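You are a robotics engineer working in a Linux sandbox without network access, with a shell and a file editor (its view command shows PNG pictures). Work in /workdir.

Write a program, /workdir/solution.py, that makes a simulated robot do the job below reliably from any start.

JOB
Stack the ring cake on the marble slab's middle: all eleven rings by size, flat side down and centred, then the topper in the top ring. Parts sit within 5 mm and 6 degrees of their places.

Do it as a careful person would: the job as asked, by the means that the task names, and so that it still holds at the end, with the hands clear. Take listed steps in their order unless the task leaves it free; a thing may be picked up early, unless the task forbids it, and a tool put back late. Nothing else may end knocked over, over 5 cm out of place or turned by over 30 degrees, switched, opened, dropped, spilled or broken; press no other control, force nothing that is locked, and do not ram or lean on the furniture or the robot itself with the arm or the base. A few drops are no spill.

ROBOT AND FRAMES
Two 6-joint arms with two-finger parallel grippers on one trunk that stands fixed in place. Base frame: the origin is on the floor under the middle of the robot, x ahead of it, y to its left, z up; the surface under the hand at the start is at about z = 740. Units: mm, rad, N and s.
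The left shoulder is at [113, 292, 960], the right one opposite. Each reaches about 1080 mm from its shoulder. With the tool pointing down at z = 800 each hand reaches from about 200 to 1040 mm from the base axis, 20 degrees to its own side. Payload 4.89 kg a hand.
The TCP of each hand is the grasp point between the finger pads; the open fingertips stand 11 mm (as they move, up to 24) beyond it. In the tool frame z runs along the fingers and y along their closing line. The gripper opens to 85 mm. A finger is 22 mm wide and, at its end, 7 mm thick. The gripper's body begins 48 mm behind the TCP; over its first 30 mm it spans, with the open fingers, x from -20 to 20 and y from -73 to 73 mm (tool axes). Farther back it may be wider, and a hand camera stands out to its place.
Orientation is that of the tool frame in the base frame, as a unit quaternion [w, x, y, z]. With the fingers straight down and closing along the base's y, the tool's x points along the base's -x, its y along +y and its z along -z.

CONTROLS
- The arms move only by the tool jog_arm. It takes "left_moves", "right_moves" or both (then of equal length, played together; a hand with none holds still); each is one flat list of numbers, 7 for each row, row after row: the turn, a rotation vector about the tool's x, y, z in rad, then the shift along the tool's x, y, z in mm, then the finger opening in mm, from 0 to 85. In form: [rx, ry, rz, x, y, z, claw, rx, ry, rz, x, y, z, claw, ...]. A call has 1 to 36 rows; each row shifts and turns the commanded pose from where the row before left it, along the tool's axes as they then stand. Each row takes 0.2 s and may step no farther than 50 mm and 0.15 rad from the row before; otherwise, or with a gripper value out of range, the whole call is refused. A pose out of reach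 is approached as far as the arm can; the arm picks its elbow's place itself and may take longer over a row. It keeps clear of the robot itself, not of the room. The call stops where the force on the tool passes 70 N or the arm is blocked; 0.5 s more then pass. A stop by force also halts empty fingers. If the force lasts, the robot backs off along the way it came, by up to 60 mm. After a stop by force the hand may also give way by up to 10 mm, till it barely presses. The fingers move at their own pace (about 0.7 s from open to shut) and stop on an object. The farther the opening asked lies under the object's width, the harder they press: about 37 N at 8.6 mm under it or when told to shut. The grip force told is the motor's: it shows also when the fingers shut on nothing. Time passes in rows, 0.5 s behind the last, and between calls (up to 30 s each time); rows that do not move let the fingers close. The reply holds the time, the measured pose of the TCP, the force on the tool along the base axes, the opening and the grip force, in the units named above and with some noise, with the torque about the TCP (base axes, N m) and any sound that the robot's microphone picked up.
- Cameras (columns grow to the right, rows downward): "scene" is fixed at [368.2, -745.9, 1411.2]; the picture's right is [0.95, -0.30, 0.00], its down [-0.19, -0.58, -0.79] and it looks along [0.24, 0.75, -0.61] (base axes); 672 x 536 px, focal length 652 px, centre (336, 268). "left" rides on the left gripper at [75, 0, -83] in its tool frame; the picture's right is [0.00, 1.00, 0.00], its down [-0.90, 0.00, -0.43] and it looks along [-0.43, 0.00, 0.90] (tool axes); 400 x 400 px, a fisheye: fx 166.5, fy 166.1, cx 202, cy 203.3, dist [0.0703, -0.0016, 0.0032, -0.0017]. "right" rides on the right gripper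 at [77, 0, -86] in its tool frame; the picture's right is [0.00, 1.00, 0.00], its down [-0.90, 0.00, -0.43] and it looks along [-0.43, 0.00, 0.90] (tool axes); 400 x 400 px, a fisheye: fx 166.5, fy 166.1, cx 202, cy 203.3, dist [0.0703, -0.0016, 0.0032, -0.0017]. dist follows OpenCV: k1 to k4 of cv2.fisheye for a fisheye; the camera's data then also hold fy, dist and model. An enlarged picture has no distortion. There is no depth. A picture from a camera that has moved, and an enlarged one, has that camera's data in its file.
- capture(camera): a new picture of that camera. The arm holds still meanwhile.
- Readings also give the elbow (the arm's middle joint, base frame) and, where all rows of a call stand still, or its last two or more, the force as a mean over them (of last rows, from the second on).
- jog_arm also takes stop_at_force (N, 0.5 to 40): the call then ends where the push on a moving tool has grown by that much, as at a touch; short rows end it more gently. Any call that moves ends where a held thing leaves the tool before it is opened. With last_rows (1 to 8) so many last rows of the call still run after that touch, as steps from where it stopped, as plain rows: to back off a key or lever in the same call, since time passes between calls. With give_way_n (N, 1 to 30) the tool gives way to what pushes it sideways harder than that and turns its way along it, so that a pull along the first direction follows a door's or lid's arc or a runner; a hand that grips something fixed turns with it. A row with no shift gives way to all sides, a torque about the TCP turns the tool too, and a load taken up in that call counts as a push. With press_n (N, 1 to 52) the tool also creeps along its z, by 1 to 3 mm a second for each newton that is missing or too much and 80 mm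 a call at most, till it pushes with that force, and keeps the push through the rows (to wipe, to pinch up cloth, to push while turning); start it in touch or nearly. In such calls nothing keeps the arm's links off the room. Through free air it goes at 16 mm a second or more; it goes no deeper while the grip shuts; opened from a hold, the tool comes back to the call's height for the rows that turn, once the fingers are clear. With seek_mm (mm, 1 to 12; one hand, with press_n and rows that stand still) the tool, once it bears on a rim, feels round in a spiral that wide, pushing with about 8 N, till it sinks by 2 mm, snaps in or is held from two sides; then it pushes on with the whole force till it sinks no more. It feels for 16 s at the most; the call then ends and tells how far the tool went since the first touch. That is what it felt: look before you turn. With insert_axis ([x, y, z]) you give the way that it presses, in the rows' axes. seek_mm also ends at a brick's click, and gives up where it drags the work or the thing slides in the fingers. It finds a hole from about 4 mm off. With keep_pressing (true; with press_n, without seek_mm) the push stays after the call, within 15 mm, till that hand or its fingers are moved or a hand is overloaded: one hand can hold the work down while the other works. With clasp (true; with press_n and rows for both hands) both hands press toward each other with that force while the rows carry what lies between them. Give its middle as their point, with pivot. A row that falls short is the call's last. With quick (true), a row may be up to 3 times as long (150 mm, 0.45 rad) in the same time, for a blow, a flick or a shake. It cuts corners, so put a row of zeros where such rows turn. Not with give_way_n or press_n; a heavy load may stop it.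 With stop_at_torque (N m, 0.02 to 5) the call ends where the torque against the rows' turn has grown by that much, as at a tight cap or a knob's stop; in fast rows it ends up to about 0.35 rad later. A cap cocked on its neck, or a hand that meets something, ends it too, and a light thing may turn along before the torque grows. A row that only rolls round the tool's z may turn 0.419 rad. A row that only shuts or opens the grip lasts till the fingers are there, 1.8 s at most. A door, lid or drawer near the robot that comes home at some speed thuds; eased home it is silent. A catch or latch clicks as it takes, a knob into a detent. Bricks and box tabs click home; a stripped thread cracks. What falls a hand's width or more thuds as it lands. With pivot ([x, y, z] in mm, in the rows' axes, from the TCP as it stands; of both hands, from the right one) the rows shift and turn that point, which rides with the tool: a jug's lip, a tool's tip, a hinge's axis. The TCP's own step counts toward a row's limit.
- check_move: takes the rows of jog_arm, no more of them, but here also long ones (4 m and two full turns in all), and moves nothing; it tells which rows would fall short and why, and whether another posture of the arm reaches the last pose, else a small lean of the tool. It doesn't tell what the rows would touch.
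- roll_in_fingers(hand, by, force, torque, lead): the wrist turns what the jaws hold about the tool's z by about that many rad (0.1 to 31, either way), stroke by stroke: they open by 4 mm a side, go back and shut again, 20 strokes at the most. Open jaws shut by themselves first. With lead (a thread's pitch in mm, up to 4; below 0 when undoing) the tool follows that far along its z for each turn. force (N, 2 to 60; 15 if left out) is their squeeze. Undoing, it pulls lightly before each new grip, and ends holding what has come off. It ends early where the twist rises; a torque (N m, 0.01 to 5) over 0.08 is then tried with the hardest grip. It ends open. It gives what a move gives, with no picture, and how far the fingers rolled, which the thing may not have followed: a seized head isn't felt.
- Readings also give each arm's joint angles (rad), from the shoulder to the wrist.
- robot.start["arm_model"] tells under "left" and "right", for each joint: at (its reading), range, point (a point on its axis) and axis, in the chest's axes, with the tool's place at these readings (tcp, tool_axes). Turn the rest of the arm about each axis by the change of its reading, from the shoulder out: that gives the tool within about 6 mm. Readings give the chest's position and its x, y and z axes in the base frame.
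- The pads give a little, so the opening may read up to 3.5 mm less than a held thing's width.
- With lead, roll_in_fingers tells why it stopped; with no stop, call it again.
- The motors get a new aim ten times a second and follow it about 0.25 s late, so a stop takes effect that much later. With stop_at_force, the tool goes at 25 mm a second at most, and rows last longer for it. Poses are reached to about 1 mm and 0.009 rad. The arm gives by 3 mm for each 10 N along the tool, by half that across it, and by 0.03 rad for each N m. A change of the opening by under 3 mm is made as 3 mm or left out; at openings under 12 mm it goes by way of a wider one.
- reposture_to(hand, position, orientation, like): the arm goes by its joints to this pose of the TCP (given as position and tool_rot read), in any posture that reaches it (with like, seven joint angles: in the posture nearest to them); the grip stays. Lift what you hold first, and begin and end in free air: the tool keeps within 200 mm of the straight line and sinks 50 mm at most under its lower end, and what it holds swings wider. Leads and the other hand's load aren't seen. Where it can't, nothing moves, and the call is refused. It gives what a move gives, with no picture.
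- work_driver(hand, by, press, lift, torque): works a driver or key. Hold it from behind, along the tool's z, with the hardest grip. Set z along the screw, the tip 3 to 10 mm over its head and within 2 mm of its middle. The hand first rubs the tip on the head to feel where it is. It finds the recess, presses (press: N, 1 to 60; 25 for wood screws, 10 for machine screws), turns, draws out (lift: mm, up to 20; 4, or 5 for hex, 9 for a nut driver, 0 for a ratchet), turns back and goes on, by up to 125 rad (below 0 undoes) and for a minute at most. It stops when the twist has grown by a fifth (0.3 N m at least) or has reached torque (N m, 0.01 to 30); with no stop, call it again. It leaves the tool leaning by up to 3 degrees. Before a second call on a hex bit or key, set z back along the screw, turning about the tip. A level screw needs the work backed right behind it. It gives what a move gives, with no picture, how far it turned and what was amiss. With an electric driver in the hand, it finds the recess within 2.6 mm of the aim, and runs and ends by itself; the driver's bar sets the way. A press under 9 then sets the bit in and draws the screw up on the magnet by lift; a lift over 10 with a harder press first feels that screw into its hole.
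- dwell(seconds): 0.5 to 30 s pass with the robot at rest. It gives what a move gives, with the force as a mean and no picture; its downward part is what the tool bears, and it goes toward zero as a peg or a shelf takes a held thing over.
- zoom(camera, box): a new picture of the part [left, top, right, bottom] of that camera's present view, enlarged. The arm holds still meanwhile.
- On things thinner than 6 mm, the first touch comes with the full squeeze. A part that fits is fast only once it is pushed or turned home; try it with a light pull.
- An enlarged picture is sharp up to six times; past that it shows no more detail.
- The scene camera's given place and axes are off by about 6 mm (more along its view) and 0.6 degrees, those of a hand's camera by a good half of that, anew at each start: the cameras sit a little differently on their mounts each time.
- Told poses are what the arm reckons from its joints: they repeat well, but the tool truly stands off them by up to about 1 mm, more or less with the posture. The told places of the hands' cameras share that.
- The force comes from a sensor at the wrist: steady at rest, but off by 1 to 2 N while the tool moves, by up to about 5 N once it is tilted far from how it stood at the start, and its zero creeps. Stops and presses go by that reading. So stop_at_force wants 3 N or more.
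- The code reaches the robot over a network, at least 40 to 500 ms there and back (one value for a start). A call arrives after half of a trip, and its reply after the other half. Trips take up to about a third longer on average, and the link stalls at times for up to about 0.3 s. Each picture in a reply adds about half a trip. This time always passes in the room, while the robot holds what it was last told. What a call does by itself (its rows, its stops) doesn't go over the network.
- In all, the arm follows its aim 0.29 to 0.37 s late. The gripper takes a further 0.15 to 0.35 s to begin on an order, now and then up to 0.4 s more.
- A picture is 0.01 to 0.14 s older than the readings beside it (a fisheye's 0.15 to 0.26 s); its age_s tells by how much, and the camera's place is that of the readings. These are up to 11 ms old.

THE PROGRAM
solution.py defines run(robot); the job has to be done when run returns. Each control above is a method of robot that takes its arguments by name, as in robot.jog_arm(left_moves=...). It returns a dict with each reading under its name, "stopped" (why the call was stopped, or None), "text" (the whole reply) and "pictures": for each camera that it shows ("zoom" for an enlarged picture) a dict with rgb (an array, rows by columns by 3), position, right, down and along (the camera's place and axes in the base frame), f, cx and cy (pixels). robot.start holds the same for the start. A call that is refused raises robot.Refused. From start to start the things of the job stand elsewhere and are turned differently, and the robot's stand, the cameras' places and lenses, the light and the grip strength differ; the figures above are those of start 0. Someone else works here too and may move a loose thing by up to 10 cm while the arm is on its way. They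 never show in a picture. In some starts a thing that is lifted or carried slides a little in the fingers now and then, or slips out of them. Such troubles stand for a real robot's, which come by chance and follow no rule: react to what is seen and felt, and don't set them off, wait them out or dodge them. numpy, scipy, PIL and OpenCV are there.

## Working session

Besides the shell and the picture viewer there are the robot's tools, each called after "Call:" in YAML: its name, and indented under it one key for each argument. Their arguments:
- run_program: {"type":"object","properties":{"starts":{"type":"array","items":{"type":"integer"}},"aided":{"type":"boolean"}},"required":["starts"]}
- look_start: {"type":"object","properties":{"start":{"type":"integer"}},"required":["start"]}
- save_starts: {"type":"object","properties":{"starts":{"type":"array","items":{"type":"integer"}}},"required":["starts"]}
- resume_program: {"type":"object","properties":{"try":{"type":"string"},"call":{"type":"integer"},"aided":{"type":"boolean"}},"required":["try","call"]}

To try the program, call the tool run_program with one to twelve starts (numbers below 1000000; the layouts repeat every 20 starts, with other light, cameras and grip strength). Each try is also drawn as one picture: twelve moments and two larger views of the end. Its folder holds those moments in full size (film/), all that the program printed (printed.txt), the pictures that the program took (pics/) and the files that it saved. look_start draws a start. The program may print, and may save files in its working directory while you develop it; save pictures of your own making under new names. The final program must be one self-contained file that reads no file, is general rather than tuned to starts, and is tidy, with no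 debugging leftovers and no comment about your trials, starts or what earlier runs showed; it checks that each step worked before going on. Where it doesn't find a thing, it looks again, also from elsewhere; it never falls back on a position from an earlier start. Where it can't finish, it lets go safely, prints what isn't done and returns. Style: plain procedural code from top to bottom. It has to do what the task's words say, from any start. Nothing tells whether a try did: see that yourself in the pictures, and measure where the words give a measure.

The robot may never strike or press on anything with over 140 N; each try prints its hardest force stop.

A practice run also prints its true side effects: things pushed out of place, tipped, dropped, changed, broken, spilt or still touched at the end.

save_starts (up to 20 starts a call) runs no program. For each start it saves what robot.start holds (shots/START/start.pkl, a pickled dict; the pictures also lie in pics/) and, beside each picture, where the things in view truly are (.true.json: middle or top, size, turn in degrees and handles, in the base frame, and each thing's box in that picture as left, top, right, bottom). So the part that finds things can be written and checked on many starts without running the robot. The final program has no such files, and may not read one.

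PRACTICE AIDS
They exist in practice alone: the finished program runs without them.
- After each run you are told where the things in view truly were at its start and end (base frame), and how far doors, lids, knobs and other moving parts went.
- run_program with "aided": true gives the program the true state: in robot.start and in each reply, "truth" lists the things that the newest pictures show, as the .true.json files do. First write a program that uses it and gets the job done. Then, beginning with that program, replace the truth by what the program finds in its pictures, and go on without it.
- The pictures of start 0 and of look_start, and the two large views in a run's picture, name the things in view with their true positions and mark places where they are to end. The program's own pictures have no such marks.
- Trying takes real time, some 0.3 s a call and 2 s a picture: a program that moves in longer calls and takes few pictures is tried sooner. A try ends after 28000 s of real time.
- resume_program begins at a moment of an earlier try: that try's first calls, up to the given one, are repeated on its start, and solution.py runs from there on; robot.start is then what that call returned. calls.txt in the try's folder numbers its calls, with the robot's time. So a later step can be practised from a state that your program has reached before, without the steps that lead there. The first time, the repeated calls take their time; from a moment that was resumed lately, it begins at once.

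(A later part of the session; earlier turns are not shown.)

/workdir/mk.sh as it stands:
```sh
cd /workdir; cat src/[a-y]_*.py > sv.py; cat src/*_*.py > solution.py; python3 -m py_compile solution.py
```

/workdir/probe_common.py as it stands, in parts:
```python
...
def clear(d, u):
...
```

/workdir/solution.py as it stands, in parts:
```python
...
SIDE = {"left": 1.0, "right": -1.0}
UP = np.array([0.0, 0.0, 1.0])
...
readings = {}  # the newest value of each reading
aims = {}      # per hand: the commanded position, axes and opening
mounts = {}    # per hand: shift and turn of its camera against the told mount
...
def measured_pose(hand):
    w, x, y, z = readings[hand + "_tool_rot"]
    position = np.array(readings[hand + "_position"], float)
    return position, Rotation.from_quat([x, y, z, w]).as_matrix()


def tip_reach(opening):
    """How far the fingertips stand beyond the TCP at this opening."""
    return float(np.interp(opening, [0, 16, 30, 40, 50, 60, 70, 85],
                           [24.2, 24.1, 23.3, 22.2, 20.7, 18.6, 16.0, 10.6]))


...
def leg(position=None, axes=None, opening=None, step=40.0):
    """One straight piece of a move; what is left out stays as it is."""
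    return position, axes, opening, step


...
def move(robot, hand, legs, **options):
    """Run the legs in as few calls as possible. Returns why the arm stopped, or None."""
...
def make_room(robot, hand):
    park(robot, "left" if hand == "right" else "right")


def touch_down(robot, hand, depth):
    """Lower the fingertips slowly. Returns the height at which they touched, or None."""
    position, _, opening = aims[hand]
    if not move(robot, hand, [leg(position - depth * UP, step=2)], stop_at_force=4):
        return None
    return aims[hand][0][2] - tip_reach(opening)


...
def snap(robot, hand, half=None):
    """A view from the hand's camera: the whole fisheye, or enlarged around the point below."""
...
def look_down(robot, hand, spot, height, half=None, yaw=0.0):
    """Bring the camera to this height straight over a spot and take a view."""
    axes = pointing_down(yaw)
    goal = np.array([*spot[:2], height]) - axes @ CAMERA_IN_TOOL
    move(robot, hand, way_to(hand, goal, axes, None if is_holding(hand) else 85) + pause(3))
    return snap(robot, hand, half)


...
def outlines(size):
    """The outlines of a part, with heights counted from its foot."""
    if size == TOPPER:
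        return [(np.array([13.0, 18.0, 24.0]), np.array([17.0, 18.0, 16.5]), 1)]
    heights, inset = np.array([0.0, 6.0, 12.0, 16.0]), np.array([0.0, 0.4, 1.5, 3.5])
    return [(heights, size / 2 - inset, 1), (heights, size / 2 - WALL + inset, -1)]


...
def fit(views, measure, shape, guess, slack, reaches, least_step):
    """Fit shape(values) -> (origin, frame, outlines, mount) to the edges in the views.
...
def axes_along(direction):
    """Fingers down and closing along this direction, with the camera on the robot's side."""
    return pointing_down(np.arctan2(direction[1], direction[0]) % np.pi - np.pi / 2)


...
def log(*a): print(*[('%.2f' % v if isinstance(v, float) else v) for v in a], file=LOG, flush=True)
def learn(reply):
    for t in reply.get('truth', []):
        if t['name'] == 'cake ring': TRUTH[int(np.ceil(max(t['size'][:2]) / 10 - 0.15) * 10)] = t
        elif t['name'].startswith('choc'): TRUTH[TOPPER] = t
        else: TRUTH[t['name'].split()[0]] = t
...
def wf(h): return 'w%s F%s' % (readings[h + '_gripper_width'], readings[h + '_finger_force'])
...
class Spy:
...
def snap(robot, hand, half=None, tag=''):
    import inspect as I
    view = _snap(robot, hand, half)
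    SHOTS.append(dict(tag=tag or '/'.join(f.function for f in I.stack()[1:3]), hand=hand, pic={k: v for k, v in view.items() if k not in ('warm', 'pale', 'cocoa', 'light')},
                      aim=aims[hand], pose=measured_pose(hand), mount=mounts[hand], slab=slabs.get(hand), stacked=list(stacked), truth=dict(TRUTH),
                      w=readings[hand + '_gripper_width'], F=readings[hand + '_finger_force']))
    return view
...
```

```bash
cd /workdir; sed -n '1,60p' probe4.py | cut -c1-220; ls runs; grep -h -E '^(150|140|130|120|110|100|90|80) ' runs/020_start*/log.txt runs/021_start*/log.txt| grep -E 'STOP|F[2-9][0-9]|F0\.' | cut -c1-220 | head -24
```

```text
def trial(robot, hand, d, closed, then, ph, n):
    snap(robot, hand)
    t = TRUTH[d]; foot = np.array([*t['centre'][:2], 744.])
    if t['tilt'] > 1: return
    us = [np.array([np.cos(a), np.sin(a), 0]) for a in np.radians(t['yaw'] + ph + 22.5 * np.arange(16))]
    us = [u for u in us if clear(d, u) > 17]
    if not us: return
    u = us[(3 * n) % len(us)]
    offset, opening, _ = grip_for(d)
    axes = axes_along(u); spot = foot + offset * u
    move(robot, hand, [leg(aims[hand][0] + 30 * UP), leg(spot + (30 + tip_reach(opening)) * UP, axes, opening), leg(spot + (5 + tip_reach(opening)) * UP, step=10)])
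    floor = touch_down(robot, hand, 12)
    p = np.array([*spot[:2], floor + 1.0 + tip_reach(closed)])
    st = move(robot, hand, [leg(p), leg(opening=opening - 6), leg(p + 0.2 * UP, opening=closed), leg(p + 0.4 * UP, opening=then), leg(), leg()])
    o = '%d cmd %.1f>%.1f ph %d: %s%s' % (d, closed, then, ph, wf(hand), ' STOP' if st else '')
    for s in range(9):
        readings.update(robot.dwell(seconds=0.5)); o += '|' + wf(hand)
    move(robot, hand, [leg(opening=opening), leg(p + 50 * UP)])
    snap(robot, hand); log(o, np.array(TRUTH[d]['centre'][:2]) - foot[:2])
def run(robot):
    learn(robot.start); robot = Spy(robot); readings.update(robot.start)
    for hand in SIDE:
        aims[hand] = (*measured_pose(hand), 85.0); mounts[hand] = np.zeros(6)
    for hand, ds in (('right', (140, 120, 110)), ('left', (150, 130, 100))):
        make_room(robot, hand); look_down(robot, hand, (680, SIDE[hand] * 290), 1080)
        for d in ds:
            for n, c in enumerate(((13, 14.2, 6), (13, 14.2, 9), (12.2, 13.4, 6), (12.2, 13.4, 9), (13, 13, 6))): trial(robot, hand, d, *c, n)
002_start0
003_start0
004_start0
005_start0
006_start0
007_start0
008_start0
009_start0
010_start0
011_start1
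011_start2
011_start3
011_start5
011_start6
011_start7
012_start1
012_start2
012_start7
013_start1
013_start2
013_start7
014_start1
014_start6
015_start1
015_start2
015_start3
015_start7
016_start1
016_start3
017_start0
017_start10
017_start12
017_start19
017_start4
017_start8
018_start1
019_start1
019_start2
019_start3
019_start5
020_start6
021_start7
022_start1
023_start1
023_start3
023_start9
024_start2
024_start3
120 cmd 13.0 gap -0.7 floor 745.0: w14.1 F7.4|w14.1 F5.9|w22.9 F0.0|w14.1 F2.5|w14.1 F2.2|w14.1 F2.0|w14.1 F2.2|w14.1 F1.3
110 cmd 13.0 gap 4.0 floor 745.1: w14.5 F12.8|w14.1 F6.5|w14.1 F6.5|w14.1 F6.6|w14.1 F6.7|w14.1 F6.4|w14.1 F6.2|w11.5 F39.8
110 cmd 13.0 gap 2.0 floor 745.1: w14.7 F5.6 STOP|w13.7 F5.8|w13.7 F5.4|w13.7 F5.1|w13.7 F5.0|w13.7 F5.2|w13.7 F5.4|w13.7 F5.2
110 cmd 13.0 gap 2.0 floor 745.1: w13.2 F6.3 STOP|w12.8 F0.1|w13.7 F1.1|w13.7 F1.4|w13.7 F1.0|w13.7 F1.4|w13.7 F1.1|w13.7 F0.5
110 cmd 13.0 gap -0.7 floor 744.8: w13.7 F4.9|w20.8 F1.9|w13.2 F0.7|w13.2 F1.0|w13.2 F0.4|w13.2 F0.6|w13.2 F0.4|w13.2 F0.9
130 cmd 13.0 gap 2.0 floor 744.0: w15.1 F0.0 STOP|w13.7 F5.8|w13.7 F5.3|w13.7 F4.3|w13.7 F4.2|w13.7 F4.1|w13.7 F4.6|w13.2 F4.5
130 cmd 13.0 gap 0.0 floor 744.2: w12.8 F3.2 STOP|w13.2 F2.3|w13.7 F1.7|w13.7 F2.3|w13.7 F2.4|w13.7 F1.9|w13.2 F1.7|w13.2 F2.4
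130 cmd 13.0 gap -0.7 floor 744.0: w14.5 F5.9 STOP|w13.7 F3.7|w13.7 F3.5|w13.7 F2.2|w13.7 F2.6|w13.7 F2.9|w13.7 F3.1|w13.7 F3.0
120 cmd 13.0 ph 6 AIR: w12.2 F0.1|w13.1 F0.0|w13.1 F0.1|w13.1 F0.1|w13.1 F0.1|w13.1 F0.1 tilt 0 dz 0 [ 0. -3.]
120 cmd 12.0 ph 9 sup: w12.2 F0.1|w12.2 F0.3|w12.2 F0.1|w12.2 F0.0|w12.2 F0.1|w12.2 F0.1 tilt 1 dz -3 [3. 4.]
120 cmd 13.0 ph 3 AIR: w17.9 F1.4 STOP|w12.8 F0.1|w12.8 F0.0|w12.8 F0.0|w12.8 F0.1|w12.8 F0.0 tilt 1 dz -2 [ 1. -4.]
110 cmd 13.0 ph 6 AIR: w14.1 F6.4|w14.1 F5.4|w12.8 F0.0|w12.8 F0.0|w12.8 F0.0|w12.8 F0.1 tilt 0 dz 0 [3. 0.]
110 cmd 12.0 ph 9 sup: w14.1 F9.6 STOP|w12.8 F4.4|w13.1 F3.7|w13.1 F3.8|w13.1 F3.6|w13.1 F4.3 tilt 0 dz 0 [-14. -11.]
130 cmd 13.0 ph 6 sup: w14.4 F4.6 STOP|w13.4 F3.6|w13.4 F3.3|w13.4 F3.1|w13.4 F3.0|w13.4 F2.8 tilt 0 dz 0 [-10.  -7.]
130 cmd 13.0 ph 3 AIR: w14.1 F0.0|w12.8 F0.2|w12.8 F0.1|w12.8 F0.0|w12.8 F0.1|w12.8 F0.0 tilt 0 dz 0 [2. 4.]
100 cmd 13.0 ph 3 AIR: w14.1 F5.7|w13.1 F0.1|w13.1 F0.0|w13.1 F0.0|w13.1 F0.1|w13.1 F0.1 tilt 0 dz 0 [-3. -1.]
```

```bash
cd /workdir; cat > probe6.py <<'E'
def strain(view, size, guess):
    def shape(v):
        lines = [(h, r + s * v[5], s) for h, r, s in outlines(size)]
        return np.array([v[0], v[1], 744]), np.array([[v[2] + v[3], v[4], 0], [v[4], v[2] - v[3], 0], [0, 0, 1]]), lines, None
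    v, sh = fit([view], 'warm', shape, [*guess[:2], 1, 0, 0, 0], [30, 30, .2, .2, .2, 2], (9, 6, 3, 2), 0.03)
    return 200 * v[3:5]
rng = np.random.default_rng()
def trial(robot, hand, d, variant, s0, first):
    t = TRUTH[d]; foot = np.array([*t['centre'][:2], 744.])
    if t['tilt'] > 1: return None
    big = TRUTH[d + 80]['centre']
    if np.linalg.norm(np.subtract(big, t['centre'])[:2]) > 6: return None
    a = rng.uniform(0, np.pi) + np.pi * (hand == 'left'); u = np.array([np.cos(a), np.sin(a), 0])
    ph = abs((np.degrees(a) - t['yaw'] + 11.25) % 22.5 - 11.25)
    e = (s0 - first) / 200; w = d * (1 + e[0] * np.cos(2 * a) + e[1] * np.sin(2 * a) - np.linalg.norm(e))
    offset, opening = 0, d + 12
    kind, ratio = variant
    closed = ratio * w
    if kind == 'P':
        width = d / 2 - np.sqrt((d / 2 - 16) ** 2 - 121); offset, opening, closed = d / 2 - width / 2, width + 8, ratio * width
    axes = axes_along(u); spot = foot + offset * u
    move(robot, hand, [leg(spot + (40 + tip_reach(opening)) * UP, axes, opening, 50), leg(), leg()])
    snap(robot, hand)
    if np.linalg.norm(TRUTH[d]['centre'][:2] - foot[:2]) > 2: return strain(look_down(robot, hand, TRUTH[d]['centre'], 960, 80), d, TRUTH[d]['centre'])
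    move(robot, hand, [leg(spot + (4 + tip_reach(opening)) * UP, step=12)])
    floor = touch_down(robot, hand, 10)
    p = np.array([*spot[:2], floor + 0.4 + tip_reach(closed)])
    steps = [leg(opening=o) for o in np.linspace(w + 2, closed, int((w + 2 - closed) / 3.5) + 1)] if kind == 'S' else [leg(opening=opening - 6), leg(opening=closed)]
    st = move(robot, hand, [leg(p)] + steps + [leg(p + 4 * UP), leg(p + 35 * UP, step=10)])
    o = '%d %s%.2f cmd %.1f ph %.0f fl %.1f: %s%s' % (d, kind, ratio, closed, ph, floor, wf(hand), ' STOP' if st else '')
    readings.update(robot.dwell(seconds=3)); o += '|' + wf(hand)
    snap(robot, hand); t = TRUTH[d]; o += ' tilt %d dz %d' % (t['tilt'], t['centre'][2] - 752)
    if t['centre'][2] > 757:
        move(robot, hand, [leg(p + 8 * UP, step=11), leg(p + 2 * UP, step=3.3), leg(), leg(opening=opening), leg(), leg(p + 50 * UP, step=12)])
    else: o += ' LOST'; move(robot, hand, [leg(opening=opening)])
    v = look_down(robot, hand, foot, 960, 80); t = TRUTH[d]; s = strain(v, d, t['centre'])
    log(o, 'moved %.0f' % np.linalg.norm(t['centre'][:2] - foot[:2]), 'dent %.1f' % np.linalg.norm(s - s0), 'cum %.1f' % np.linalg.norm(s - first))
    SHOTS.clear()
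    return s
def run(robot):
    learn(robot.start); robot = Spy(robot); readings.update(robot.start)
    for hand in SIDE:
        aims[hand] = (*measured_pose(hand), 85.0); mounts[hand] = np.zeros(6)
    for hand, ds in (('right', (60,)), ('left', (70, 50))):
        make_room(robot, hand); look_down(robot, hand, (680, SIDE[hand] * 290), 1080)
        for d in ds:
            first = s = strain(look_down(robot, hand, TRUTH[d]['centre'], 960, 80), d, TRUTH[d]['centre'])
            vs = [v for v in VARIANTS if d > 50 or v[0] != 'P']; k = rng.integers(9)
            for n in range(N):
                s = trial(robot, hand, d, vs[(n + k) % len(vs)], s, first)
                if s is None or np.linalg.norm(s - first) > 14: break
N = 12
VARIANTS = [('O', .77), ('S', .77), ('O', .86), ('P', .76)]
E
sh mk.sh; cat probe6.py >> solution.py
```

```text
(no output)
```

Call:
run_program:
  starts: [2,4,11]
  aided: true

```text
start 2: the program ran to its end; ended at 609 s after 322 calls; force stops 0; side effects: cake ring8 broken; cake ring10 broken; cake ring9 broken; picture: runs/025_start2/film.png
truly, at the start (base frame, mm): marble cake slab middle [599.0, -29.0, 749.0], turned -95.0 degrees; cake ring middle [742.0, 319.0, 752.0], turned 90.0 degrees; cake ring middle [748.0, -371.0, 752.0], turned 130.0 degrees; cake ring middle [619.0, 188.0, 752.0], turned 170.0 degrees; cake ring middle [618.0, -231.0, 752.0], turned -150.0 degrees; cake ring middle [764.0, -221.0, 752.0], turned -110.0 degrees; cake ring middle [767.0, 169.0, 752.0], turned -70.0 degrees; cake ring middle [613.0, -405.0, 752.0], turned -30.0 degrees; cake ring middle [597.0, 366.0, 752.0], turned -110.0 degrees; cake ring middle [742.0, 319.0, 752.0], turned 50.0 degrees; cake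 ring middle [748.0, -371.0, 752.0], turned 90.0 degrees; cake ring middle [619.0, 188.0, 752.0], turned 130.0 degrees; chocolate topper middle [563.0, -321.0, 765.0], turned 90.0 degrees; grey baking sheet middle [684.0, 258.0, 744.0], turned -90.0 degrees; black baking sheet middle [688.0, -305.0, 744.0], turned -90.0 degrees
truly, at the end (base frame, mm): marble cake slab middle [599.0, -29.0, 749.0], turned -95.0 degrees; cake ring middle [742.0, 319.0, 752.0], turned 90.0 degrees; cake ring middle [748.0, -371.0, 752.0], turned 130.0 degrees; cake ring middle [619.0, 188.0, 752.0], turned 170.0 degrees; cake ring middle [618.0, -231.0, 752.0], turned -150.0 degrees; cake ring middle [764.0, -221.0, 752.0], turned -110.0 degrees; cake ring middle [767.0, 169.0, 752.0], turned -70.0 degrees; cake ring middle [613.0, -405.0, 752.0], turned -30.0 degrees; cake ring middle [597.0, 366.0, 752.0], turned -110.0 degrees; cake ring middle [740.0, 314.0, 752.0], turned 51.0 degrees; cake ring middle [744.0, -368.0, 752.0], turned 99.0 degrees; cake ring middle [620.0, 191.0, 752.0], turned 123.0 degrees; chocolate topper middle [563.0, -321.0, 765.0], turned 90.0 degrees; grey baking sheet middle [684.0, 258.0, 744.0], turned -90.0 degrees; ring cake leaflet middle [969.0, -27.0, 873.0], turned -89.0 degrees; black baking sheet middle [688.0, -305.0, 744.0], turned -90.0 degrees

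start 4: the program ran to its end; ended at 472 s after 252 calls; force stops 0; side effects: cake ring10 broken; cake ring9 broken; picture: runs/025_start4/film.png
truly, at the start (base frame, mm): marble cake slab middle [549.0, 81.0, 749.0], turned -100.0 degrees; cake ring middle [700.0, 439.0, 752.0], turned 90.0 degrees; cake ring middle [698.0, -271.0, 752.0], turned 130.0 degrees; cake ring middle [576.0, 309.0, 752.0], turned 170.0 degrees; cake ring middle [568.0, -131.0, 752.0], turned -150.0 degrees; cake ring middle [714.0, -121.0, 752.0], turned -110.0 degrees; cake ring middle [723.0, 289.0, 752.0], turned -70.0 degrees; cake ring middle [563.0, -305.0, 752.0], turned -30.0 degrees; cake ring middle [552.0, 495.0, 752.0], turned -11.0 degrees; cake ring middle [700.0, 439.0, 752.0], turned 50.0 degrees; cake ring middle [698.0, -271.0, 752.0], turned 90.0 degrees; cake ring middle [576.0, 309.0, 752.0], turned 130.0 degrees; chocolate topper middle [513.0, -221.0, 765.0], turned 90.0 degrees; black baking sheet middle [638.0, -205.0, 744.0], turned -90.0 degrees; grey baking sheet middle [642.0, 379.0, 744.0], turned -90.0 degrees
truly, at the end (base frame, mm): marble cake slab middle [549.0, 81.0, 749.0], turned -100.0 degrees; cake ring middle [700.0, 439.0, 752.0], turned 90.0 degrees; cake ring middle [698.0, -271.0, 752.0], turned 130.0 degrees; cake ring middle [576.0, 309.0, 752.0], turned 170.0 degrees; cake ring middle [568.0, -131.0, 752.0], turned -150.0 degrees; cake ring middle [714.0, -121.0, 752.0], turned -110.0 degrees; cake ring middle [723.0, 289.0, 752.0], turned -70.0 degrees; cake ring middle [563.0, -305.0, 752.0], turned -30.0 degrees; cake ring middle [552.0, 495.0, 752.0], turned -11.0 degrees; cake ring middle [692.0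, 428.0, 752.0], turned 49.0 degrees; cake ring middle [695.0, -269.0, 752.0], turned 96.0 degrees; cake ring middle [575.0, 307.0, 752.0], turned 123.0 degrees; chocolate topper middle [513.0, -221.0, 765.0], turned 90.0 degrees; grey baking sheet middle [642.0, 379.0, 744.0], turned -90.0 degrees; ring cake leaflet middle [930.0, 80.0, 873.0], turned -89.0 degrees; black baking sheet middle [638.0, -205.0, 744.0], turned -90.0 degrees

start 11: the program ran to its end; ended at 697 s after 332 calls; force stops 0; side effects: none; picture: runs/025_start11/film.png
truly, at the start (base frame, mm): marble cake slab middle [607.0, -71.0, 749.0], turned -176.0 degrees; cake ring middle [796.0, 275.0, 752.0], turned 90.0 degrees; cake ring middle [797.0, -414.0, 752.0], turned 131.0 degrees; cake ring middle [672.0, 145.0, 752.0], turned 170.0 degrees; cake ring middle [665.0, -276.0, 752.0], turned -149.0 degrees; cake ring middle [811.0, -264.0, 752.0], turned -109.0 degrees; cake ring middle [820.0, 125.0, 752.0], turned -70.0 degrees; cake ring middle [663.0, -450.0, 752.0], turned -29.0 degrees; cake ring middle [650.0, 305.0, 752.0], turned 10.0 degrees; cake ring middle [796.0, 275.0, 752.0], turned 50.0 degrees; cake ring middle [797.0, -414.0, 752.0], turned 91.0 degrees; cake ring middle [672.0, 145.0, 752.0], turned 130.0 degrees; chocolate topper middle [611.0, -367.0, 765.0], turned 91.0 degrees; black baking sheet middle [736.0, -349.0, 744.0], turned -89.0 degrees; grey baking sheet middle [738.0, 215.0, 744.0], turned -90.0 degrees
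truly, at the end (base frame, mm): marble cake slab middle [607.0, -71.0, 749.0], turned -176.0 degrees; cake ring middle [796.0, 275.0, 752.0], turned 90.0 degrees; cake ring middle [797.0, -414.0, 752.0], turned 131.0 degrees; cake ring middle [672.0, 145.0, 752.0], turned 170.0 degrees; cake ring middle [665.0, -276.0, 752.0], turned -149.0 degrees; cake ring middle [811.0, -264.0, 752.0], turned -109.0 degrees; cake ring middle [820.0, 125.0, 752.0], turned -70.0 degrees; cake ring middle [663.0, -450.0, 752.0], turned -29.0 degrees; cake ring middle [650.0, 305.0, 752.0], turned 10.0 degrees; cake ring middle [805.0, 275.0, 752.0], turned 49.0 degrees; cake ring middle [804.0, -414.0, 752.0], turned 95.0 degrees; cake ring middle [675.0, 149.0, 752.0], turned 120.0 degrees; chocolate topper middle [611.0, -367.0, 765.0], turned 91.0 degrees; grey baking sheet middle [738.0, 215.0, 744.0], turned -90.0 degrees; ring cake leaflet middle [1028.0, -90.0, 873.0], turned -88.0 degrees; black baking sheet middle [736.0, -349.0, 744.0], turned -89.0 degrees
```

```bash
cd /workdir; for f in runs/025_*/log.txt; do echo $f; cat $f; done
```

```text
runs/025_start11/log.txt
60 O0.77 cmd 46.2 ph 1 fl 743.2: w48.4 F7.1|w48.4 F7.8 tilt 0 dz 33 moved 1 dent 1.0 cum 1.0
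60 S0.77 cmd 46.1 ph 8 fl 743.6: w48.0 F7.6|w48.0 F7.5 tilt 0 dz 32 moved 1 dent 0.1 cum 0.9
60 O0.86 cmd 51.5 ph 7 fl 743.2: w52.4 F3.4|w52.4 F2.8 tilt 0 dz 33 moved 0 dent 0.1 cum 0.8
60 P0.76 cmd 16.2 ph 8 fl 743.3: w17.2 F3.1|w17.2 F3.0 tilt 0 dz 35 moved 2 dent 0.2 cum 0.9
60 O0.77 cmd 46.0 ph 7 fl 743.4: w48.4 F6.7|w48.4 F6.7 tilt 0 dz 33 moved 1 dent 0.2 cum 1.0
60 S0.77 cmd 45.8 ph 11 fl 743.4: w47.6 F7.0|w47.6 F7.6 tilt 0 dz 33 moved 1 dent 0.3 cum 1.1
60 O0.86 cmd 51.0 ph 1 fl 743.4: w52.0 F3.0|w52.0 F3.2 tilt 0 dz 34 moved 0 dent 0.3 cum 1.1
60 P0.76 cmd 16.2 ph 4 fl 743.5: w17.2 F2.6|w17.2 F2.8 tilt 0 dz 34 moved 1 dent 0.2 cum 1.2
60 O0.77 cmd 46.1 ph 1 fl 743.7: w48.0 F8.0|w48.0 F7.2 tilt 0 dz 33 moved 1 dent 0.8 cum 1.3
60 S0.77 cmd 46.0 ph 8 fl 743.4: w47.6 F7.7|w47.6 F7.1 tilt 0 dz 33 moved 0 dent 0.7 cum 0.6
60 O0.86 cmd 51.3 ph 11 fl 743.3: w52.0 F2.3|w52.0 F2.0 tilt 0 dz 34 moved 0 dent 0.3 cum 0.5
60 P0.76 cmd 16.2 ph 10 fl 743.3: w17.2 F3.2|w17.2 F2.7 tilt 0 dz 34 moved 3 dent 0.5 cum 1.0
70 O0.77 cmd 53.9 ph 8 fl 744.3: w56.4 F7.8|w56.4 F7.4 tilt 0 dz 32 moved 1 dent 0.1 cum 0.1
70 S0.77 cmd 53.9 ph 0 fl 744.2: w56.0 F9.2|w56.0 F9.2 tilt 0 dz 33 moved 0 dent 0.4 cum 0.3
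70 O0.86 cmd 60.2 ph 2 fl 744.2: w61.6 F2.9|w61.2 F2.9 tilt 0 dz 34 moved 1 dent 0.2 cum 0.5
70 P0.76 cmd 14.8 ph 4 fl 744.3: w15.6 F3.7|w14.8 F0.1 tilt 0 dz 0 LOST moved 6 dent 2.2 cum 1.8
70 O0.77 cmd 53.7 ph 2 fl 744.1: w56.0 F8.6|w56.0 F8.2 tilt 0 dz 33 moved 1 dent 0.4 cum 1.4
70 S0.77 cmd 53.2 ph 10 fl 744.4: w55.2 F6.8|w55.2 F7.4 tilt 0 dz 33 moved 1 dent 0.2 cum 1.5
70 O0.86 cmd 60.2 ph 4 fl 744.3: w61.2 F3.6|w61.2 F3.2 tilt 0 dz 34 moved 1 dent 0.2 cum 1.4
70 P0.76 cmd 14.8 ph 11 fl 744.1: w15.6 F2.6|w15.6 F2.5 tilt 0 dz 35 moved 3 dent 0.4 cum 1.8
50 O0.86 cmd 43.0 ph 6 fl 744.1: w44.5 F2.1|w44.5 F2.5 tilt 0 dz 34 moved 1 dent 0.3 cum 0.3
50 O0.77 cmd 38.4 ph 9 fl 744.2: w40.8 F6.2|w40.8 F6.4 tilt 0 dz 34 moved 0 dent 0.5 cum 0.8
50 S0.77 cmd 38.3 ph 0 fl 744.2: w40.8 F7.9|w40.8 F7.8 tilt 0 dz 34 moved 1 dent 0.4 cum 1.0
50 O0.86 cmd 43.0 ph 2 fl 744.3: w43.9 F3.0|w43.9 F2.4 tilt 0 dz 34 moved 1 dent 0.8 cum 0.6
50 O0.77 cmd 38.3 ph 9 fl 744.1: w40.4 F7.2|w40.4 F7.3 tilt 0 dz 34 moved 0 dent 0.6 cum 0.5
50 S0.77 cmd 38.5 ph 1 fl 744.1: w40.4 F7.7|w40.4 F8.1 tilt 0 dz 33 moved 0 dent 0.7 cum 1.1
50 O0.86 cmd 42.5 ph 8 fl 744.2: w43.9 F2.4|w43.9 F3.3 tilt 0 dz 34 moved 1 dent 0.8 cum 0.5
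50 O0.77 cmd 38.5 ph 7 fl 744.1: w40.4 F6.7|w40.4 F7.0 tilt 0 dz 40 moved 0 dent 0.7 cum 0.8
50 S0.77 cmd 38.4 ph 9 fl 744.1: w40.4 F7.8|w40.4 F6.9 tilt 0 dz 34 moved 1 dent 0.3 cum 0.9
50 O0.86 cmd 43.0 ph 1 fl 744.4: w43.9 F3.1|w43.9 F3.1 tilt 0 dz 34 moved 1 dent 0.5 cum 0.5
50 O0.77 cmd 38.3 ph 1 fl 744.2: w40.8 F7.2|w40.8 F7.7 tilt 0 dz 34 moved 0 dent 0.4 cum 0.4
50 S0.77 cmd 38.3 ph 9 fl 744.3: w40.4 F7.4|w40.4 F7.6 tilt 0 dz 34 moved 0 dent 0.6 cum 0.9
runs/025_start2/log.txt
60 P0.76 cmd 16.2 ph 6 fl 743.3: w26.0 F0.0 STOP|w16.4 F0.2 tilt 0 dz 0 LOST moved 1 dent 0.2 cum 0.2
60 O0.77 cmd 46.2 ph 4 fl 743.6: w46.8 F0.1 STOP|w46.8 F0.1 tilt 0 dz 0 LOST moved 0 dent 12.0 cum 12.0
60 S0.77 cmd 44.2 ph 2 fl 743.3: w46.5 F8.7|w46.5 F8.8 tilt 0 dz 33 moved 0 dent 0.4 cum 12.3
60 O0.86 cmd 45.3 ph 2 fl 743.4: w45.6 F0.2 STOP|w45.6 F0.0 tilt 0 dz 0 LOST moved 1 dent 1.5 cum 13.6
60 P0.76 cmd 16.2 ph 5 fl 743.3: w16.7 F1.4|w16.7 F1.7 tilt 0 dz 35 moved 3 dent 0.8 cum 13.7
60 O0.77 cmd 40.1 ph 6 fl 743.3: w41.9 F8.5|w41.9 F8.5 tilt 0 dz 34 moved 1 dent 0.5 cum 13.9
60 S0.77 cmd 40.6 ph 3 fl 743.4: w42.5 F9.0|w42.5 F9.2 tilt 0 dz 33 moved 0 dent 0.4 cum 13.6
60 O0.86 cmd 49.3 ph 7 fl 743.4: w50.5 F3.5|w50.5 F3.5 tilt 0 dz 34 moved 0 dent 0.8 cum 13.6
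60 P0.76 cmd 16.2 ph 2 fl 743.4: w15.5 F32.9|w16.4 F0.1 tilt 0 dz 0 LOST moved 5 dent 3.9 cum 13.5
60 O0.77 cmd 40.0 ph 10 fl 743.4: w41.9 F8.0|w41.9 F7.6 tilt 0 dz 33 moved 0 dent 0.8 cum 13.9
60 S0.77 cmd 44.5 ph 4 fl 743.3: w44.3 F0.1 STOP|w44.3 F0.1 tilt 0 dz 0 LOST moved 0 dent 7.1 cum 11.8
60 O0.86 cmd 46.5 ph 7 fl 743.4: w47.1 F1.8|w47.1 F2.1 tilt 0 dz 34 moved 1 dent 0.3 cum 11.6
70 O0.86 cmd 60.2 ph 6 fl 743.9: w59.2 F5.3|w59.2 F4.9 tilt 0 dz 33 moved 0 dent 0.1 cum 0.1
70 P0.76 cmd 14.8 ph 10 fl 743.9: w15.5 F4.7|w15.5 F4.6 tilt 0 dz 35 moved 0 dent 0.2 cum 0.2
70 O0.77 cmd 53.8 ph 9 fl 744.1: w55.2 F0.0 STOP|w55.2 F0.1 tilt 0 dz 0 LOST moved 0 dent 8.8 cum 8.8
70 S0.77 cmd 50.7 ph 1 fl 744.0: w50.5 F0.1 STOP|w50.5 F0.0 tilt 0 dz 0 LOST moved 0 dent 8.1 cum 13.5
70 O0.86 cmd 56.3 ph 6 fl 743.9: w56.1 F0.0 STOP|w56.1 F0.0 tilt 0 dz 0 LOST moved 1 dent 0.5 cum 13.4
70 P0.76 cmd 14.8 ph 11 fl 744.0: w16.1 F3.7|w16.1 F4.0 tilt 0 dz 35 moved 5 dent 0.7 cum 13.6
70 O0.77 cmd 47.7 ph 5 fl 744.1: w49.6 F6.1|w49.6 F5.1 tilt 0 dz 31 moved 1 dent 2.6 cum 15.5
50 O0.86 cmd 43.0 ph 10 fl 744.0: w41.9 F4.6|w41.9 F4.4 tilt 0 dz 34 moved 0 dent 0.7 cum 0.7
50 O0.77 cmd 38.4 ph 1 fl 744.0: w40.9 F8.2|w40.9 F8.1 tilt 0 dz 34 moved 0 dent 0.5 cum 1.0
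50 S0.77 cmd 38.3 ph 5 fl 744.0: w40.3 F7.8|w40.3 F8.4 tilt 0 dz 34 moved 0 dent 0.6 cum 0.8
50 O0.86 cmd 43.0 ph 6 fl 744.0: w41.5 F5.2|w41.5 F5.4 tilt 0 dz 34 moved 1 dent 0.3 cum 0.6
50 O0.77 cmd 38.5 ph 3 fl 743.9: w40.9 F0.0 STOP|w37.5 F0.0 tilt 0 dz 0 LOST moved 1 dent 6.9 cum 6.3
50 S0.77 cmd 38.3 ph 2 fl 744.1: w38.1 F0.1 STOP|w38.1 F0.0 tilt 0 dz 0 LOST moved 1 dent 9.2 cum 5.0
50 O0.86 cmd 40.9 ph 7 fl 743.9: w40.3 F1.5|w40.3 F2.0 tilt 0 dz 34 moved 1 dent 0.1 cum 5.0
50 O0.77 cmd 37.7 ph 10 fl 743.8: w38.4 F0.1 STOP|w38.4 F0.1 tilt 0 dz 0 LOST moved 1 dent 4.7 cum 5.9
50 S0.77 cmd 36.2 ph 10 fl 743.9: w36.9 F4.1|w36.9 F4.0 tilt 0 dz 34 moved 0 dent 0.9 cum 5.5
50 O0.86 cmd 40.7 ph 8 fl 743.8: w40.0 F1.0|w40.0 F1.9 tilt 0 dz 35 moved 0 dent 1.0 cum 5.6
50 O0.77 cmd 38.5 ph 7 fl 744.1: w39.1 F0.0 STOP|w39.1 F0.1 tilt 0 dz 0 LOST moved 0 dent 2.3 cum 3.5
50 S0.77 cmd 37.5 ph 11 fl 744.0: w36.3 F4.7|w36.3 F5.6 tilt 0 dz 34 moved 1 dent 1.4 cum 2.2
runs/025_start4/log.txt
60 P0.76 cmd 16.2 ph 8 fl 744.5: w17.7 F4.2|w17.2 F3.4 tilt 0 dz 35 moved 1 dent 0.7 cum 0.7
60 O0.77 cmd 45.9 ph 8 fl 744.1: w48.3 F5.1|w48.3 F4.7 tilt 0 dz 34 moved 1 dent 0.4 cum 0.2
60 S0.77 cmd 46.1 ph 4 fl 744.3: w46.0 F0.1 STOP|w46.0 F0.1 tilt 0 dz 0 LOST moved 0 dent 5.4 cum 5.6
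60 O0.86 cmd 49.5 ph 5 fl 744.5: w54.7 F1.7 STOP|w49.2 F0.2 tilt 0 dz 0 LOST moved 0 dent 0.6 cum 5.7
60 P0.76 cmd 16.2 ph 10 fl 744.5: w17.2 F2.7|w16.8 F2.0 tilt 0 dz 35 moved 2 dent 0.4 cum 5.7
60 O0.77 cmd 46.1 ph 6 fl 744.5: w48.1 F5.3|w48.3 F4.7 tilt 0 dz 34 moved 0 dent 1.0 cum 4.9
60 S0.77 cmd 45.9 ph 1 fl 744.3: w55.9 F0.1 STOP|w46.0 F0.1 tilt 0 dz 0 LOST moved 0 dent 9.3 cum 6.3
60 O0.86 cmd 51.3 ph 11 fl 744.4: w53.6 F7.7|w51.3 F0.1 tilt 0 dz 0 LOST moved 1 dent 1.1 cum 6.5
60 P0.76 cmd 16.2 ph 3 fl 744.4: w18.4 F5.7|w18.4 F5.7 tilt 0 dz 34 moved 3 dent 0.8 cum 6.0
60 O0.77 cmd 44.3 ph 0 fl 744.4: w45.5 F3.6|w45.5 F3.7 tilt 0 dz 34 moved 1 dent 0.1 cum 6.0
60 S0.77 cmd 45.9 ph 7 fl 744.2: w46.7 F0.0 STOP|w46.7 F0.0 tilt 0 dz 0 LOST moved 1 dent 10.5 cum 6.6
60 O0.86 cmd 51.2 ph 2 fl 744.5: w51.3 F1.0|w51.3 F1.1 tilt 0 dz 34 moved 1 dent 0.2 cum 6.8
70 O0.77 cmd 53.9 ph 1 fl 744.0: w55.2 F5.9|w55.2 F3.7 tilt 0 dz 31 moved 0 dent 5.7 cum 5.7
70 S0.77 cmd 52.0 ph 8 fl 744.2: w53.6 F4.4|w53.6 F5.1 tilt 0 dz 33 moved 0 dent 2.5 cum 6.9
70 O0.86 cmd 56.5 ph 9 fl 743.9: w57.3 F1.9|w57.3 F1.9 tilt 0 dz 34 moved 0 dent 0.2 cum 7.0
70 P0.76 cmd 14.8 ph 4 fl 744.1: w17.7 F0.0|w14.7 F0.0 tilt 0 dz 0 LOST moved 14 dent 16.1 cum 14.7
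50 O0.77 cmd 38.5 ph 10 fl 744.0: w40.0 F4.7|w40.0 F4.5 tilt 0 dz 34 moved 0 dent 0.9 cum 0.9
50 S0.77 cmd 38.3 ph 2 fl 743.9: w39.6 F4.5|w39.6 F5.1 tilt 0 dz 33 moved 1 dent 2.6 cum 2.3
50 O0.86 cmd 42.2 ph 5 fl 744.2: w43.2 F2.2|w43.2 F1.7 tilt 0 dz 34 moved 0 dent 1.0 cum 2.9
50 O0.77 cmd 38.5 ph 2 fl 744.1: w40.5 F4.7|w40.5 F4.9 tilt 0 dz 34 moved 0 dent 0.8 cum 2.6
50 S0.77 cmd 38.3 ph 11 fl 744.2: w38.0 F0.0 STOP|w38.0 F0.1 tilt 0 dz 0 LOST moved 1 dent 12.1 cum 11.1
50 O0.86 cmd 39.0 ph 2 fl 744.1: w40.0 F1.8|w40.0 F1.6 tilt 0 dz 34 moved 1 dent 0.5 cum 10.6
50 O0.77 cmd 38.2 ph 11 fl 744.2: w40.0 F3.4|w40.0 F3.2 tilt 0 dz 34 moved 0 dent 0.4 cum 10.9
50 S0.77 cmd 34.6 ph 5 fl 743.9: w37.5 F0.1 STOP|w34.7 F0.1 tilt 0 dz 0 LOST moved 1 dent 5.5 cum 15.4
```

```bash
cd /workdir; cat > probe7.py <<'E'
rng = np.random.default_rng()
def trial(robot, hand, d, ratio, lift):
    snap(robot, hand); SHOTS.clear()
    t = TRUTH[d]; foot = np.array([*t['centre'][:2], 744.])
    a = rng.uniform(0, np.pi); u = np.array([np.cos(a), np.sin(a), 0])
    opening, closed = d + 12, ratio * d
    move(robot, hand, [leg(foot + (40 + tip_reach(opening)) * UP, axes_along(u), opening, 50), leg(), leg()])
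    move(robot, hand, [leg(foot + (4 + tip_reach(opening)) * UP, step=12)])
    floor = touch_down(robot, hand, 10)
    p = np.array([*foot[:2], floor + 0.6 + tip_reach(closed)])
    move(robot, hand, [leg(p), leg(opening=opening - 6)])
    t0 = readings['clock']
    move(robot, hand, [leg(p + 0.3 * UP, opening=closed)])
    o = '%d cmd %.1f:' % (d, closed); last = None
    for phase in range(2 if lift else 1):
        if phase: move(robot, hand, [leg(p + 10 * UP)]); o += ' LIFT'; last = None
        t1 = readings['clock']
        while readings['clock'] < t1 + 3:
            w, F = readings[hand + '_gripper_width'], readings[hand + '_finger_force']
            if last is None or abs(w - last[0]) > 0.5 or abs(F - last[1]) > 1.6: o += ' %.2f:%s/%s' % (readings['clock'] - t0, w, F); last = (w, F)
            readings.update(SAMPLE(robot, hand))
    log(o)
    move(robot, hand, [leg(p + UP), leg(), leg(opening=opening), leg(p + 50 * UP)])
def SAMPLE(robot, hand): return robot.capture(camera=hand)
def run(robot):
    global SAMPLE
    learn(robot.start); robot = Spy(robot); readings.update(robot.start)
    for k in range(3):
        r = robot.check_move(left_moves=[0, 0, 0, 0, 0, 1, 85]); log(r.get('clock'), list(r.keys())[:30] if k == 0 else '')
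    if 'left_gripper_width' in r and r.get('clock'): SAMPLE = lambda robot, hand: robot.check_move(left_moves=[0, 0, 0, 0, 0, 1, 85])
    for k in range(3): log(robot.capture(camera='left')['clock'])
    for hand in SIDE:
        aims[hand] = (*measured_pose(hand), 85.0); mounts[hand] = np.zeros(6)
    for hand, ds in (('right', (60,)), ('left', (70,))):
        make_room(robot, hand); look_down(robot, hand, (680, SIDE[hand] * 290), 1080)
        for d in ds:
            look_down(robot, hand, TRUTH[d]['centre'], 960, 80)
            for n in range(8): trial(robot, hand, d, (0.86, 0.77)[n // 4], True)
E
sh mk.sh; cat probe7.py >> solution.py
```

```text
(no output)
```

Call:
run_program:
  starts: [2,4]
  aided: true

```text
start 2: the program crashed; ended at 1 s after 4 calls; force stops 0; side effects: none; picture: runs/026_start2/film.png
truly, at the start (base frame, mm): marble cake slab middle [599.0, -29.0, 749.0], turned -95.0 degrees; cake ring middle [742.0, 319.0, 752.0], turned 90.0 degrees; cake ring middle [748.0, -371.0, 752.0], turned 130.0 degrees; cake ring middle [619.0, 188.0, 752.0], turned 170.0 degrees; cake ring middle [618.0, -231.0, 752.0], turned -150.0 degrees; cake ring middle [764.0, -221.0, 752.0], turned -110.0 degrees; cake ring middle [767.0, 169.0, 752.0], turned -70.0 degrees; cake ring middle [613.0, -405.0, 752.0], turned -30.0 degrees; cake ring middle [597.0, 366.0, 752.0], turned -110.0 degrees; cake ring middle [742.0, 319.0, 752.0], turned 50.0 degrees; cake ring middle [748.0, -371.0, 752.0], turned 90.0 degrees; cake ring middle [619.0, 188.0, 752.0], turned 130.0 degrees; chocolate topper middle [563.0, -321.0, 765.0], turned 90.0 degrees; grey baking sheet middle [684.0, 258.0, 744.0], turned -90.0 degrees; black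 baking sheet middle [688.0, -305.0, 744.0], turned -90.0 degrees
truly, at the end (base frame, mm): marble cake slab middle [599.0, -29.0, 749.0], turned -95.0 degrees; cake ring middle [742.0, 319.0, 752.0], turned 90.0 degrees; cake ring middle [748.0, -371.0, 752.0], turned 130.0 degrees; cake ring middle [619.0, 188.0, 752.0], turned 170.0 degrees; cake ring middle [618.0, -231.0, 752.0], turned -150.0 degrees; cake ring middle [764.0, -221.0, 752.0], turned -110.0 degrees; cake ring middle [767.0, 169.0, 752.0], turned -70.0 degrees; cake ring middle [613.0, -405.0, 752.0], turned -30.0 degrees; cake ring middle [597.0, 366.0, 752.0], turned -110.0 degrees; cake ring middle [742.0, 319.0, 752.0], turned 50.0 degrees; cake ring middle [748.0, -371.0, 752.0], turned 90.0 degrees; cake ring middle [619.0, 188.0, 752.0], turned 130.0 degrees; chocolate topper middle [563.0, -321.0, 765.0], turned 90.0 degrees; grey baking sheet middle [684.0, 258.0, 744.0], turned -90.0 degrees; black baking sheet middle [688.0, -305.0, 744.0], turned -90.0 degrees
Traceback (most recent call last):
  File "solution.py", line 734, in run
    for k in range(3): log(robot.capture(camera='left')['clock'])
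                           ~~~~~~~~~~~~~~~~~~~~~~~~~~~~^^^^^^^^^
KeyError: 'clock'

start 4: the program crashed; ended at 1 s after 4 calls; force stops 0; side effects: none; picture: runs/026_start4/film.png
truly, at the start (base frame, mm): marble cake slab middle [549.0, 81.0, 749.0], turned -100.0 degrees; cake ring middle [700.0, 439.0, 752.0], turned 90.0 degrees; cake ring middle [698.0, -271.0, 752.0], turned 130.0 degrees; cake ring middle [576.0, 309.0, 752.0], turned 170.0 degrees; cake ring middle [568.0, -131.0, 752.0], turned -150.0 degrees; cake ring middle [714.0, -121.0, 752.0], turned -110.0 degrees; cake ring middle [723.0, 289.0, 752.0], turned -70.0 degrees; cake ring middle [563.0, -305.0, 752.0], turned -30.0 degrees; cake ring middle [552.0, 495.0, 752.0], turned -11.0 degrees; cake ring middle [700.0, 439.0, 752.0], turned 50.0 degrees; cake ring middle [698.0, -271.0, 752.0], turned 90.0 degrees; cake ring middle [576.0, 309.0, 752.0], turned 130.0 degrees; chocolate topper middle [513.0, -221.0, 765.0], turned 90.0 degrees; black baking sheet middle [638.0, -205.0, 744.0], turned -90.0 degrees; grey baking sheet middle [642.0, 379.0, 744.0], turned -90.0 degrees
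truly, at the end (base frame, mm): marble cake slab middle [549.0, 81.0, 749.0], turned -100.0 degrees; cake ring middle [700.0, 439.0, 752.0], turned 90.0 degrees; cake ring middle [698.0, -271.0, 752.0], turned 130.0 degrees; cake ring middle [576.0, 309.0, 752.0], turned 170.0 degrees; cake ring middle [568.0, -131.0, 752.0], turned -150.0 degrees; cake ring middle [714.0, -121.0, 752.0], turned -110.0 degrees; cake ring middle [723.0, 289.0, 752.0], turned -70.0 degrees; cake ring middle [563.0, -305.0, 752.0], turned -30.0 degrees; cake ring middle [552.0, 495.0, 752.0], turned -11.0 degrees; cake ring middle [700.0, 439.0, 752.0], turned 50.0 degrees; cake ring middle [698.0, -271.0, 752.0], turned 90.0 degrees; cake ring middle [576.0, 309.0, 752.0], turned 130.0 degrees; chocolate topper middle [513.0, -221.0, 765.0], turned 90.0 degrees; black baking sheet middle [638.0, -205.0, 744.0], turned -90.0 degrees; grey baking sheet middle [642.0, 379.0, 744.0], turned -90.0 degrees
Traceback (most recent call last):
  File "solution.py", line 734, in run
    for k in range(3): log(robot.capture(camera='left')['clock'])
                           ~~~~~~~~~~~~~~~~~~~~~~~~~~~~^^^^^^^^^
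KeyError: 'clock'
```

```bash
cd /workdir; for f in runs/026_*/log.txt; do echo $f; cut -c1-400 $f; done; for s in 2 4 11; do sed -n '20,23p' runs/025_start$s/calls.txt | cut -c1-100; done
```

```text
runs/026_start2/log.txt
None ['stopped', 'text', 'every row is in reach', 'truth', 'pictures']
None 
None 
runs/026_start4/log.txt
None ['stopped', 'text', 'every row is in reach', 'truth', 'pictures']
None 
None 
20 33.2 s jog_arm
21 36.8 s dwell
22 37.0 s capture
23 38.7 s jog_arm
20 36.9 s jog_arm
21 40.5 s dwell
22 40.7 s capture
23 44.3 s jog_arm
20 38.6 s jog_arm
21 42.3 s dwell
22 42.7 s capture
23 46.7 s jog_arm
```

```bash
cd /workdir; cat > probe7.py <<'E'
rng = np.random.default_rng(); STRIPS = []
def trial(robot, hand, d, ratio, lift):
    snap(robot, hand); SHOTS.clear()
    t = TRUTH[d]; foot = np.array([*t['centre'][:2], 744.])
    a = rng.uniform(0, np.pi); u = np.array([np.cos(a), np.sin(a), 0])
    opening, closed = d + 12, ratio * d
    move(robot, hand, [leg(foot + (40 + tip_reach(opening)) * UP, axes_along(u), opening, 50), leg(), leg()])
    move(robot, hand, [leg(foot + (4 + tip_reach(opening)) * UP, step=12)])
    floor = touch_down(robot, hand, 10)
    p = np.array([*foot[:2], floor + 0.6 + tip_reach(closed)])
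    move(robot, hand, [leg(p), leg(opening=opening - 6)])
    t0 = readings['clock']
    move(robot, hand, [leg(p + (6 if lift else 0.3) * UP, opening=closed)] if not lift else [leg(opening=closed), leg(p + 5 * UP)])
    o = '%d cmd %.1f lift %d: %.2f %s' % (d, closed, lift, readings['clock'] - t0, wf(hand))
    ims = [np.array(robot.capture(camera=hand)['pictures'][hand]['rgb'])[200:270, 110:295] for k in range(12)]
    readings.update(robot.dwell(seconds=0.5)); o += ' | %.2f %s z %s' % (readings['clock'] - t0, wf(hand), TRUTH[d]['centre'][2])
    log(o); STRIPS.append((o, ims))
    move(robot, hand, [leg(p + UP), leg(), leg(opening=opening), leg(p + 50 * UP)])
def run(robot):
    learn(robot.start); robot = Spy(robot); readings.update(robot.start)
    for hand in SIDE:
        aims[hand] = (*measured_pose(hand), 85.0); mounts[hand] = np.zeros(6)
    for hand, ds in (('right', (60,)), ('left', (70,))):
        make_room(robot, hand); look_down(robot, hand, (680, SIDE[hand] * 290), 1080)
        for d in ds:
            look_down(robot, hand, TRUTH[d]['centre'], 960, 80)
            for n in range(10): trial(robot, hand, d, (0.84, 0.77)[n // 6], n % 2)
    pickle.dump(STRIPS, open('strips.pkl', 'wb'))
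E
sh mk.sh; cat probe7.py >> solution.py
```

```text
(no output)
```

Call:
run_program:
  starts: [2]
  aided: true

```text
start 2: the program ran to its end; ended at 345 s after 410 calls; force stops 0; side effects: cake ring8 broken; cake ring9 broken; picture: runs/027_start2/film.png
truly, at the start (base frame, mm): marble cake slab middle [599.0, -29.0, 749.0], turned -95.0 degrees; cake ring middle [742.0, 319.0, 752.0], turned 90.0 degrees; cake ring middle [748.0, -371.0, 752.0], turned 130.0 degrees; cake ring middle [619.0, 188.0, 752.0], turned 170.0 degrees; cake ring middle [618.0, -231.0, 752.0], turned -150.0 degrees; cake ring middle [764.0, -221.0, 752.0], turned -110.0 degrees; cake ring middle [767.0, 169.0, 752.0], turned -70.0 degrees; cake ring middle [613.0, -405.0, 752.0], turned -30.0 degrees; cake ring middle [597.0, 366.0, 752.0], turned -110.0 degrees; cake ring middle [742.0, 319.0, 752.0], turned 50.0 degrees; cake ring middle [748.0, -371.0, 752.0], turned 90.0 degrees; cake ring middle [619.0, 188.0, 752.0], turned 130.0 degrees; chocolate topper middle [563.0, -321.0, 765.0], turned 90.0 degrees; grey baking sheet middle [684.0, 258.0, 744.0], turned -90.0 degrees; black baking sheet middle [688.0, -305.0, 744.0], turned -90.0 degrees
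truly, at the end (base frame, mm): marble cake slab middle [599.0, -29.0, 749.0], turned -95.0 degrees; cake ring middle [742.0, 319.0, 752.0], turned 90.0 degrees; cake ring middle [748.0, -371.0, 752.0], turned 130.0 degrees; cake ring middle [619.0, 188.0, 752.0], turned 170.0 degrees; cake ring middle [618.0, -231.0, 752.0], turned -150.0 degrees; cake ring middle [764.0, -221.0, 752.0], turned -110.0 degrees; cake ring middle [767.0, 169.0, 752.0], turned -70.0 degrees; cake ring middle [613.0, -405.0, 752.0], turned -30.0 degrees; cake ring middle [597.0, 366.0, 752.0], turned -110.0 degrees; cake ring middle [742.0, 317.0, 752.0], turned 52.0 degrees; cake ring middle [750.0, -372.0, 752.0], turned 92.0 degrees; cake ring middle [619.0, 188.0, 752.0], turned 130.0 degrees; chocolate topper middle [563.0, -321.0, 765.0], turned 90.0 degrees; grey baking sheet middle [684.0, 258.0, 744.0], turned -90.0 degrees; black baking sheet middle [688.0, -305.0, 744.0], turned -90.0 degrees; ring cake leaflet middle [969.0, -27.0, 873.0], turned -89.0 degrees
```

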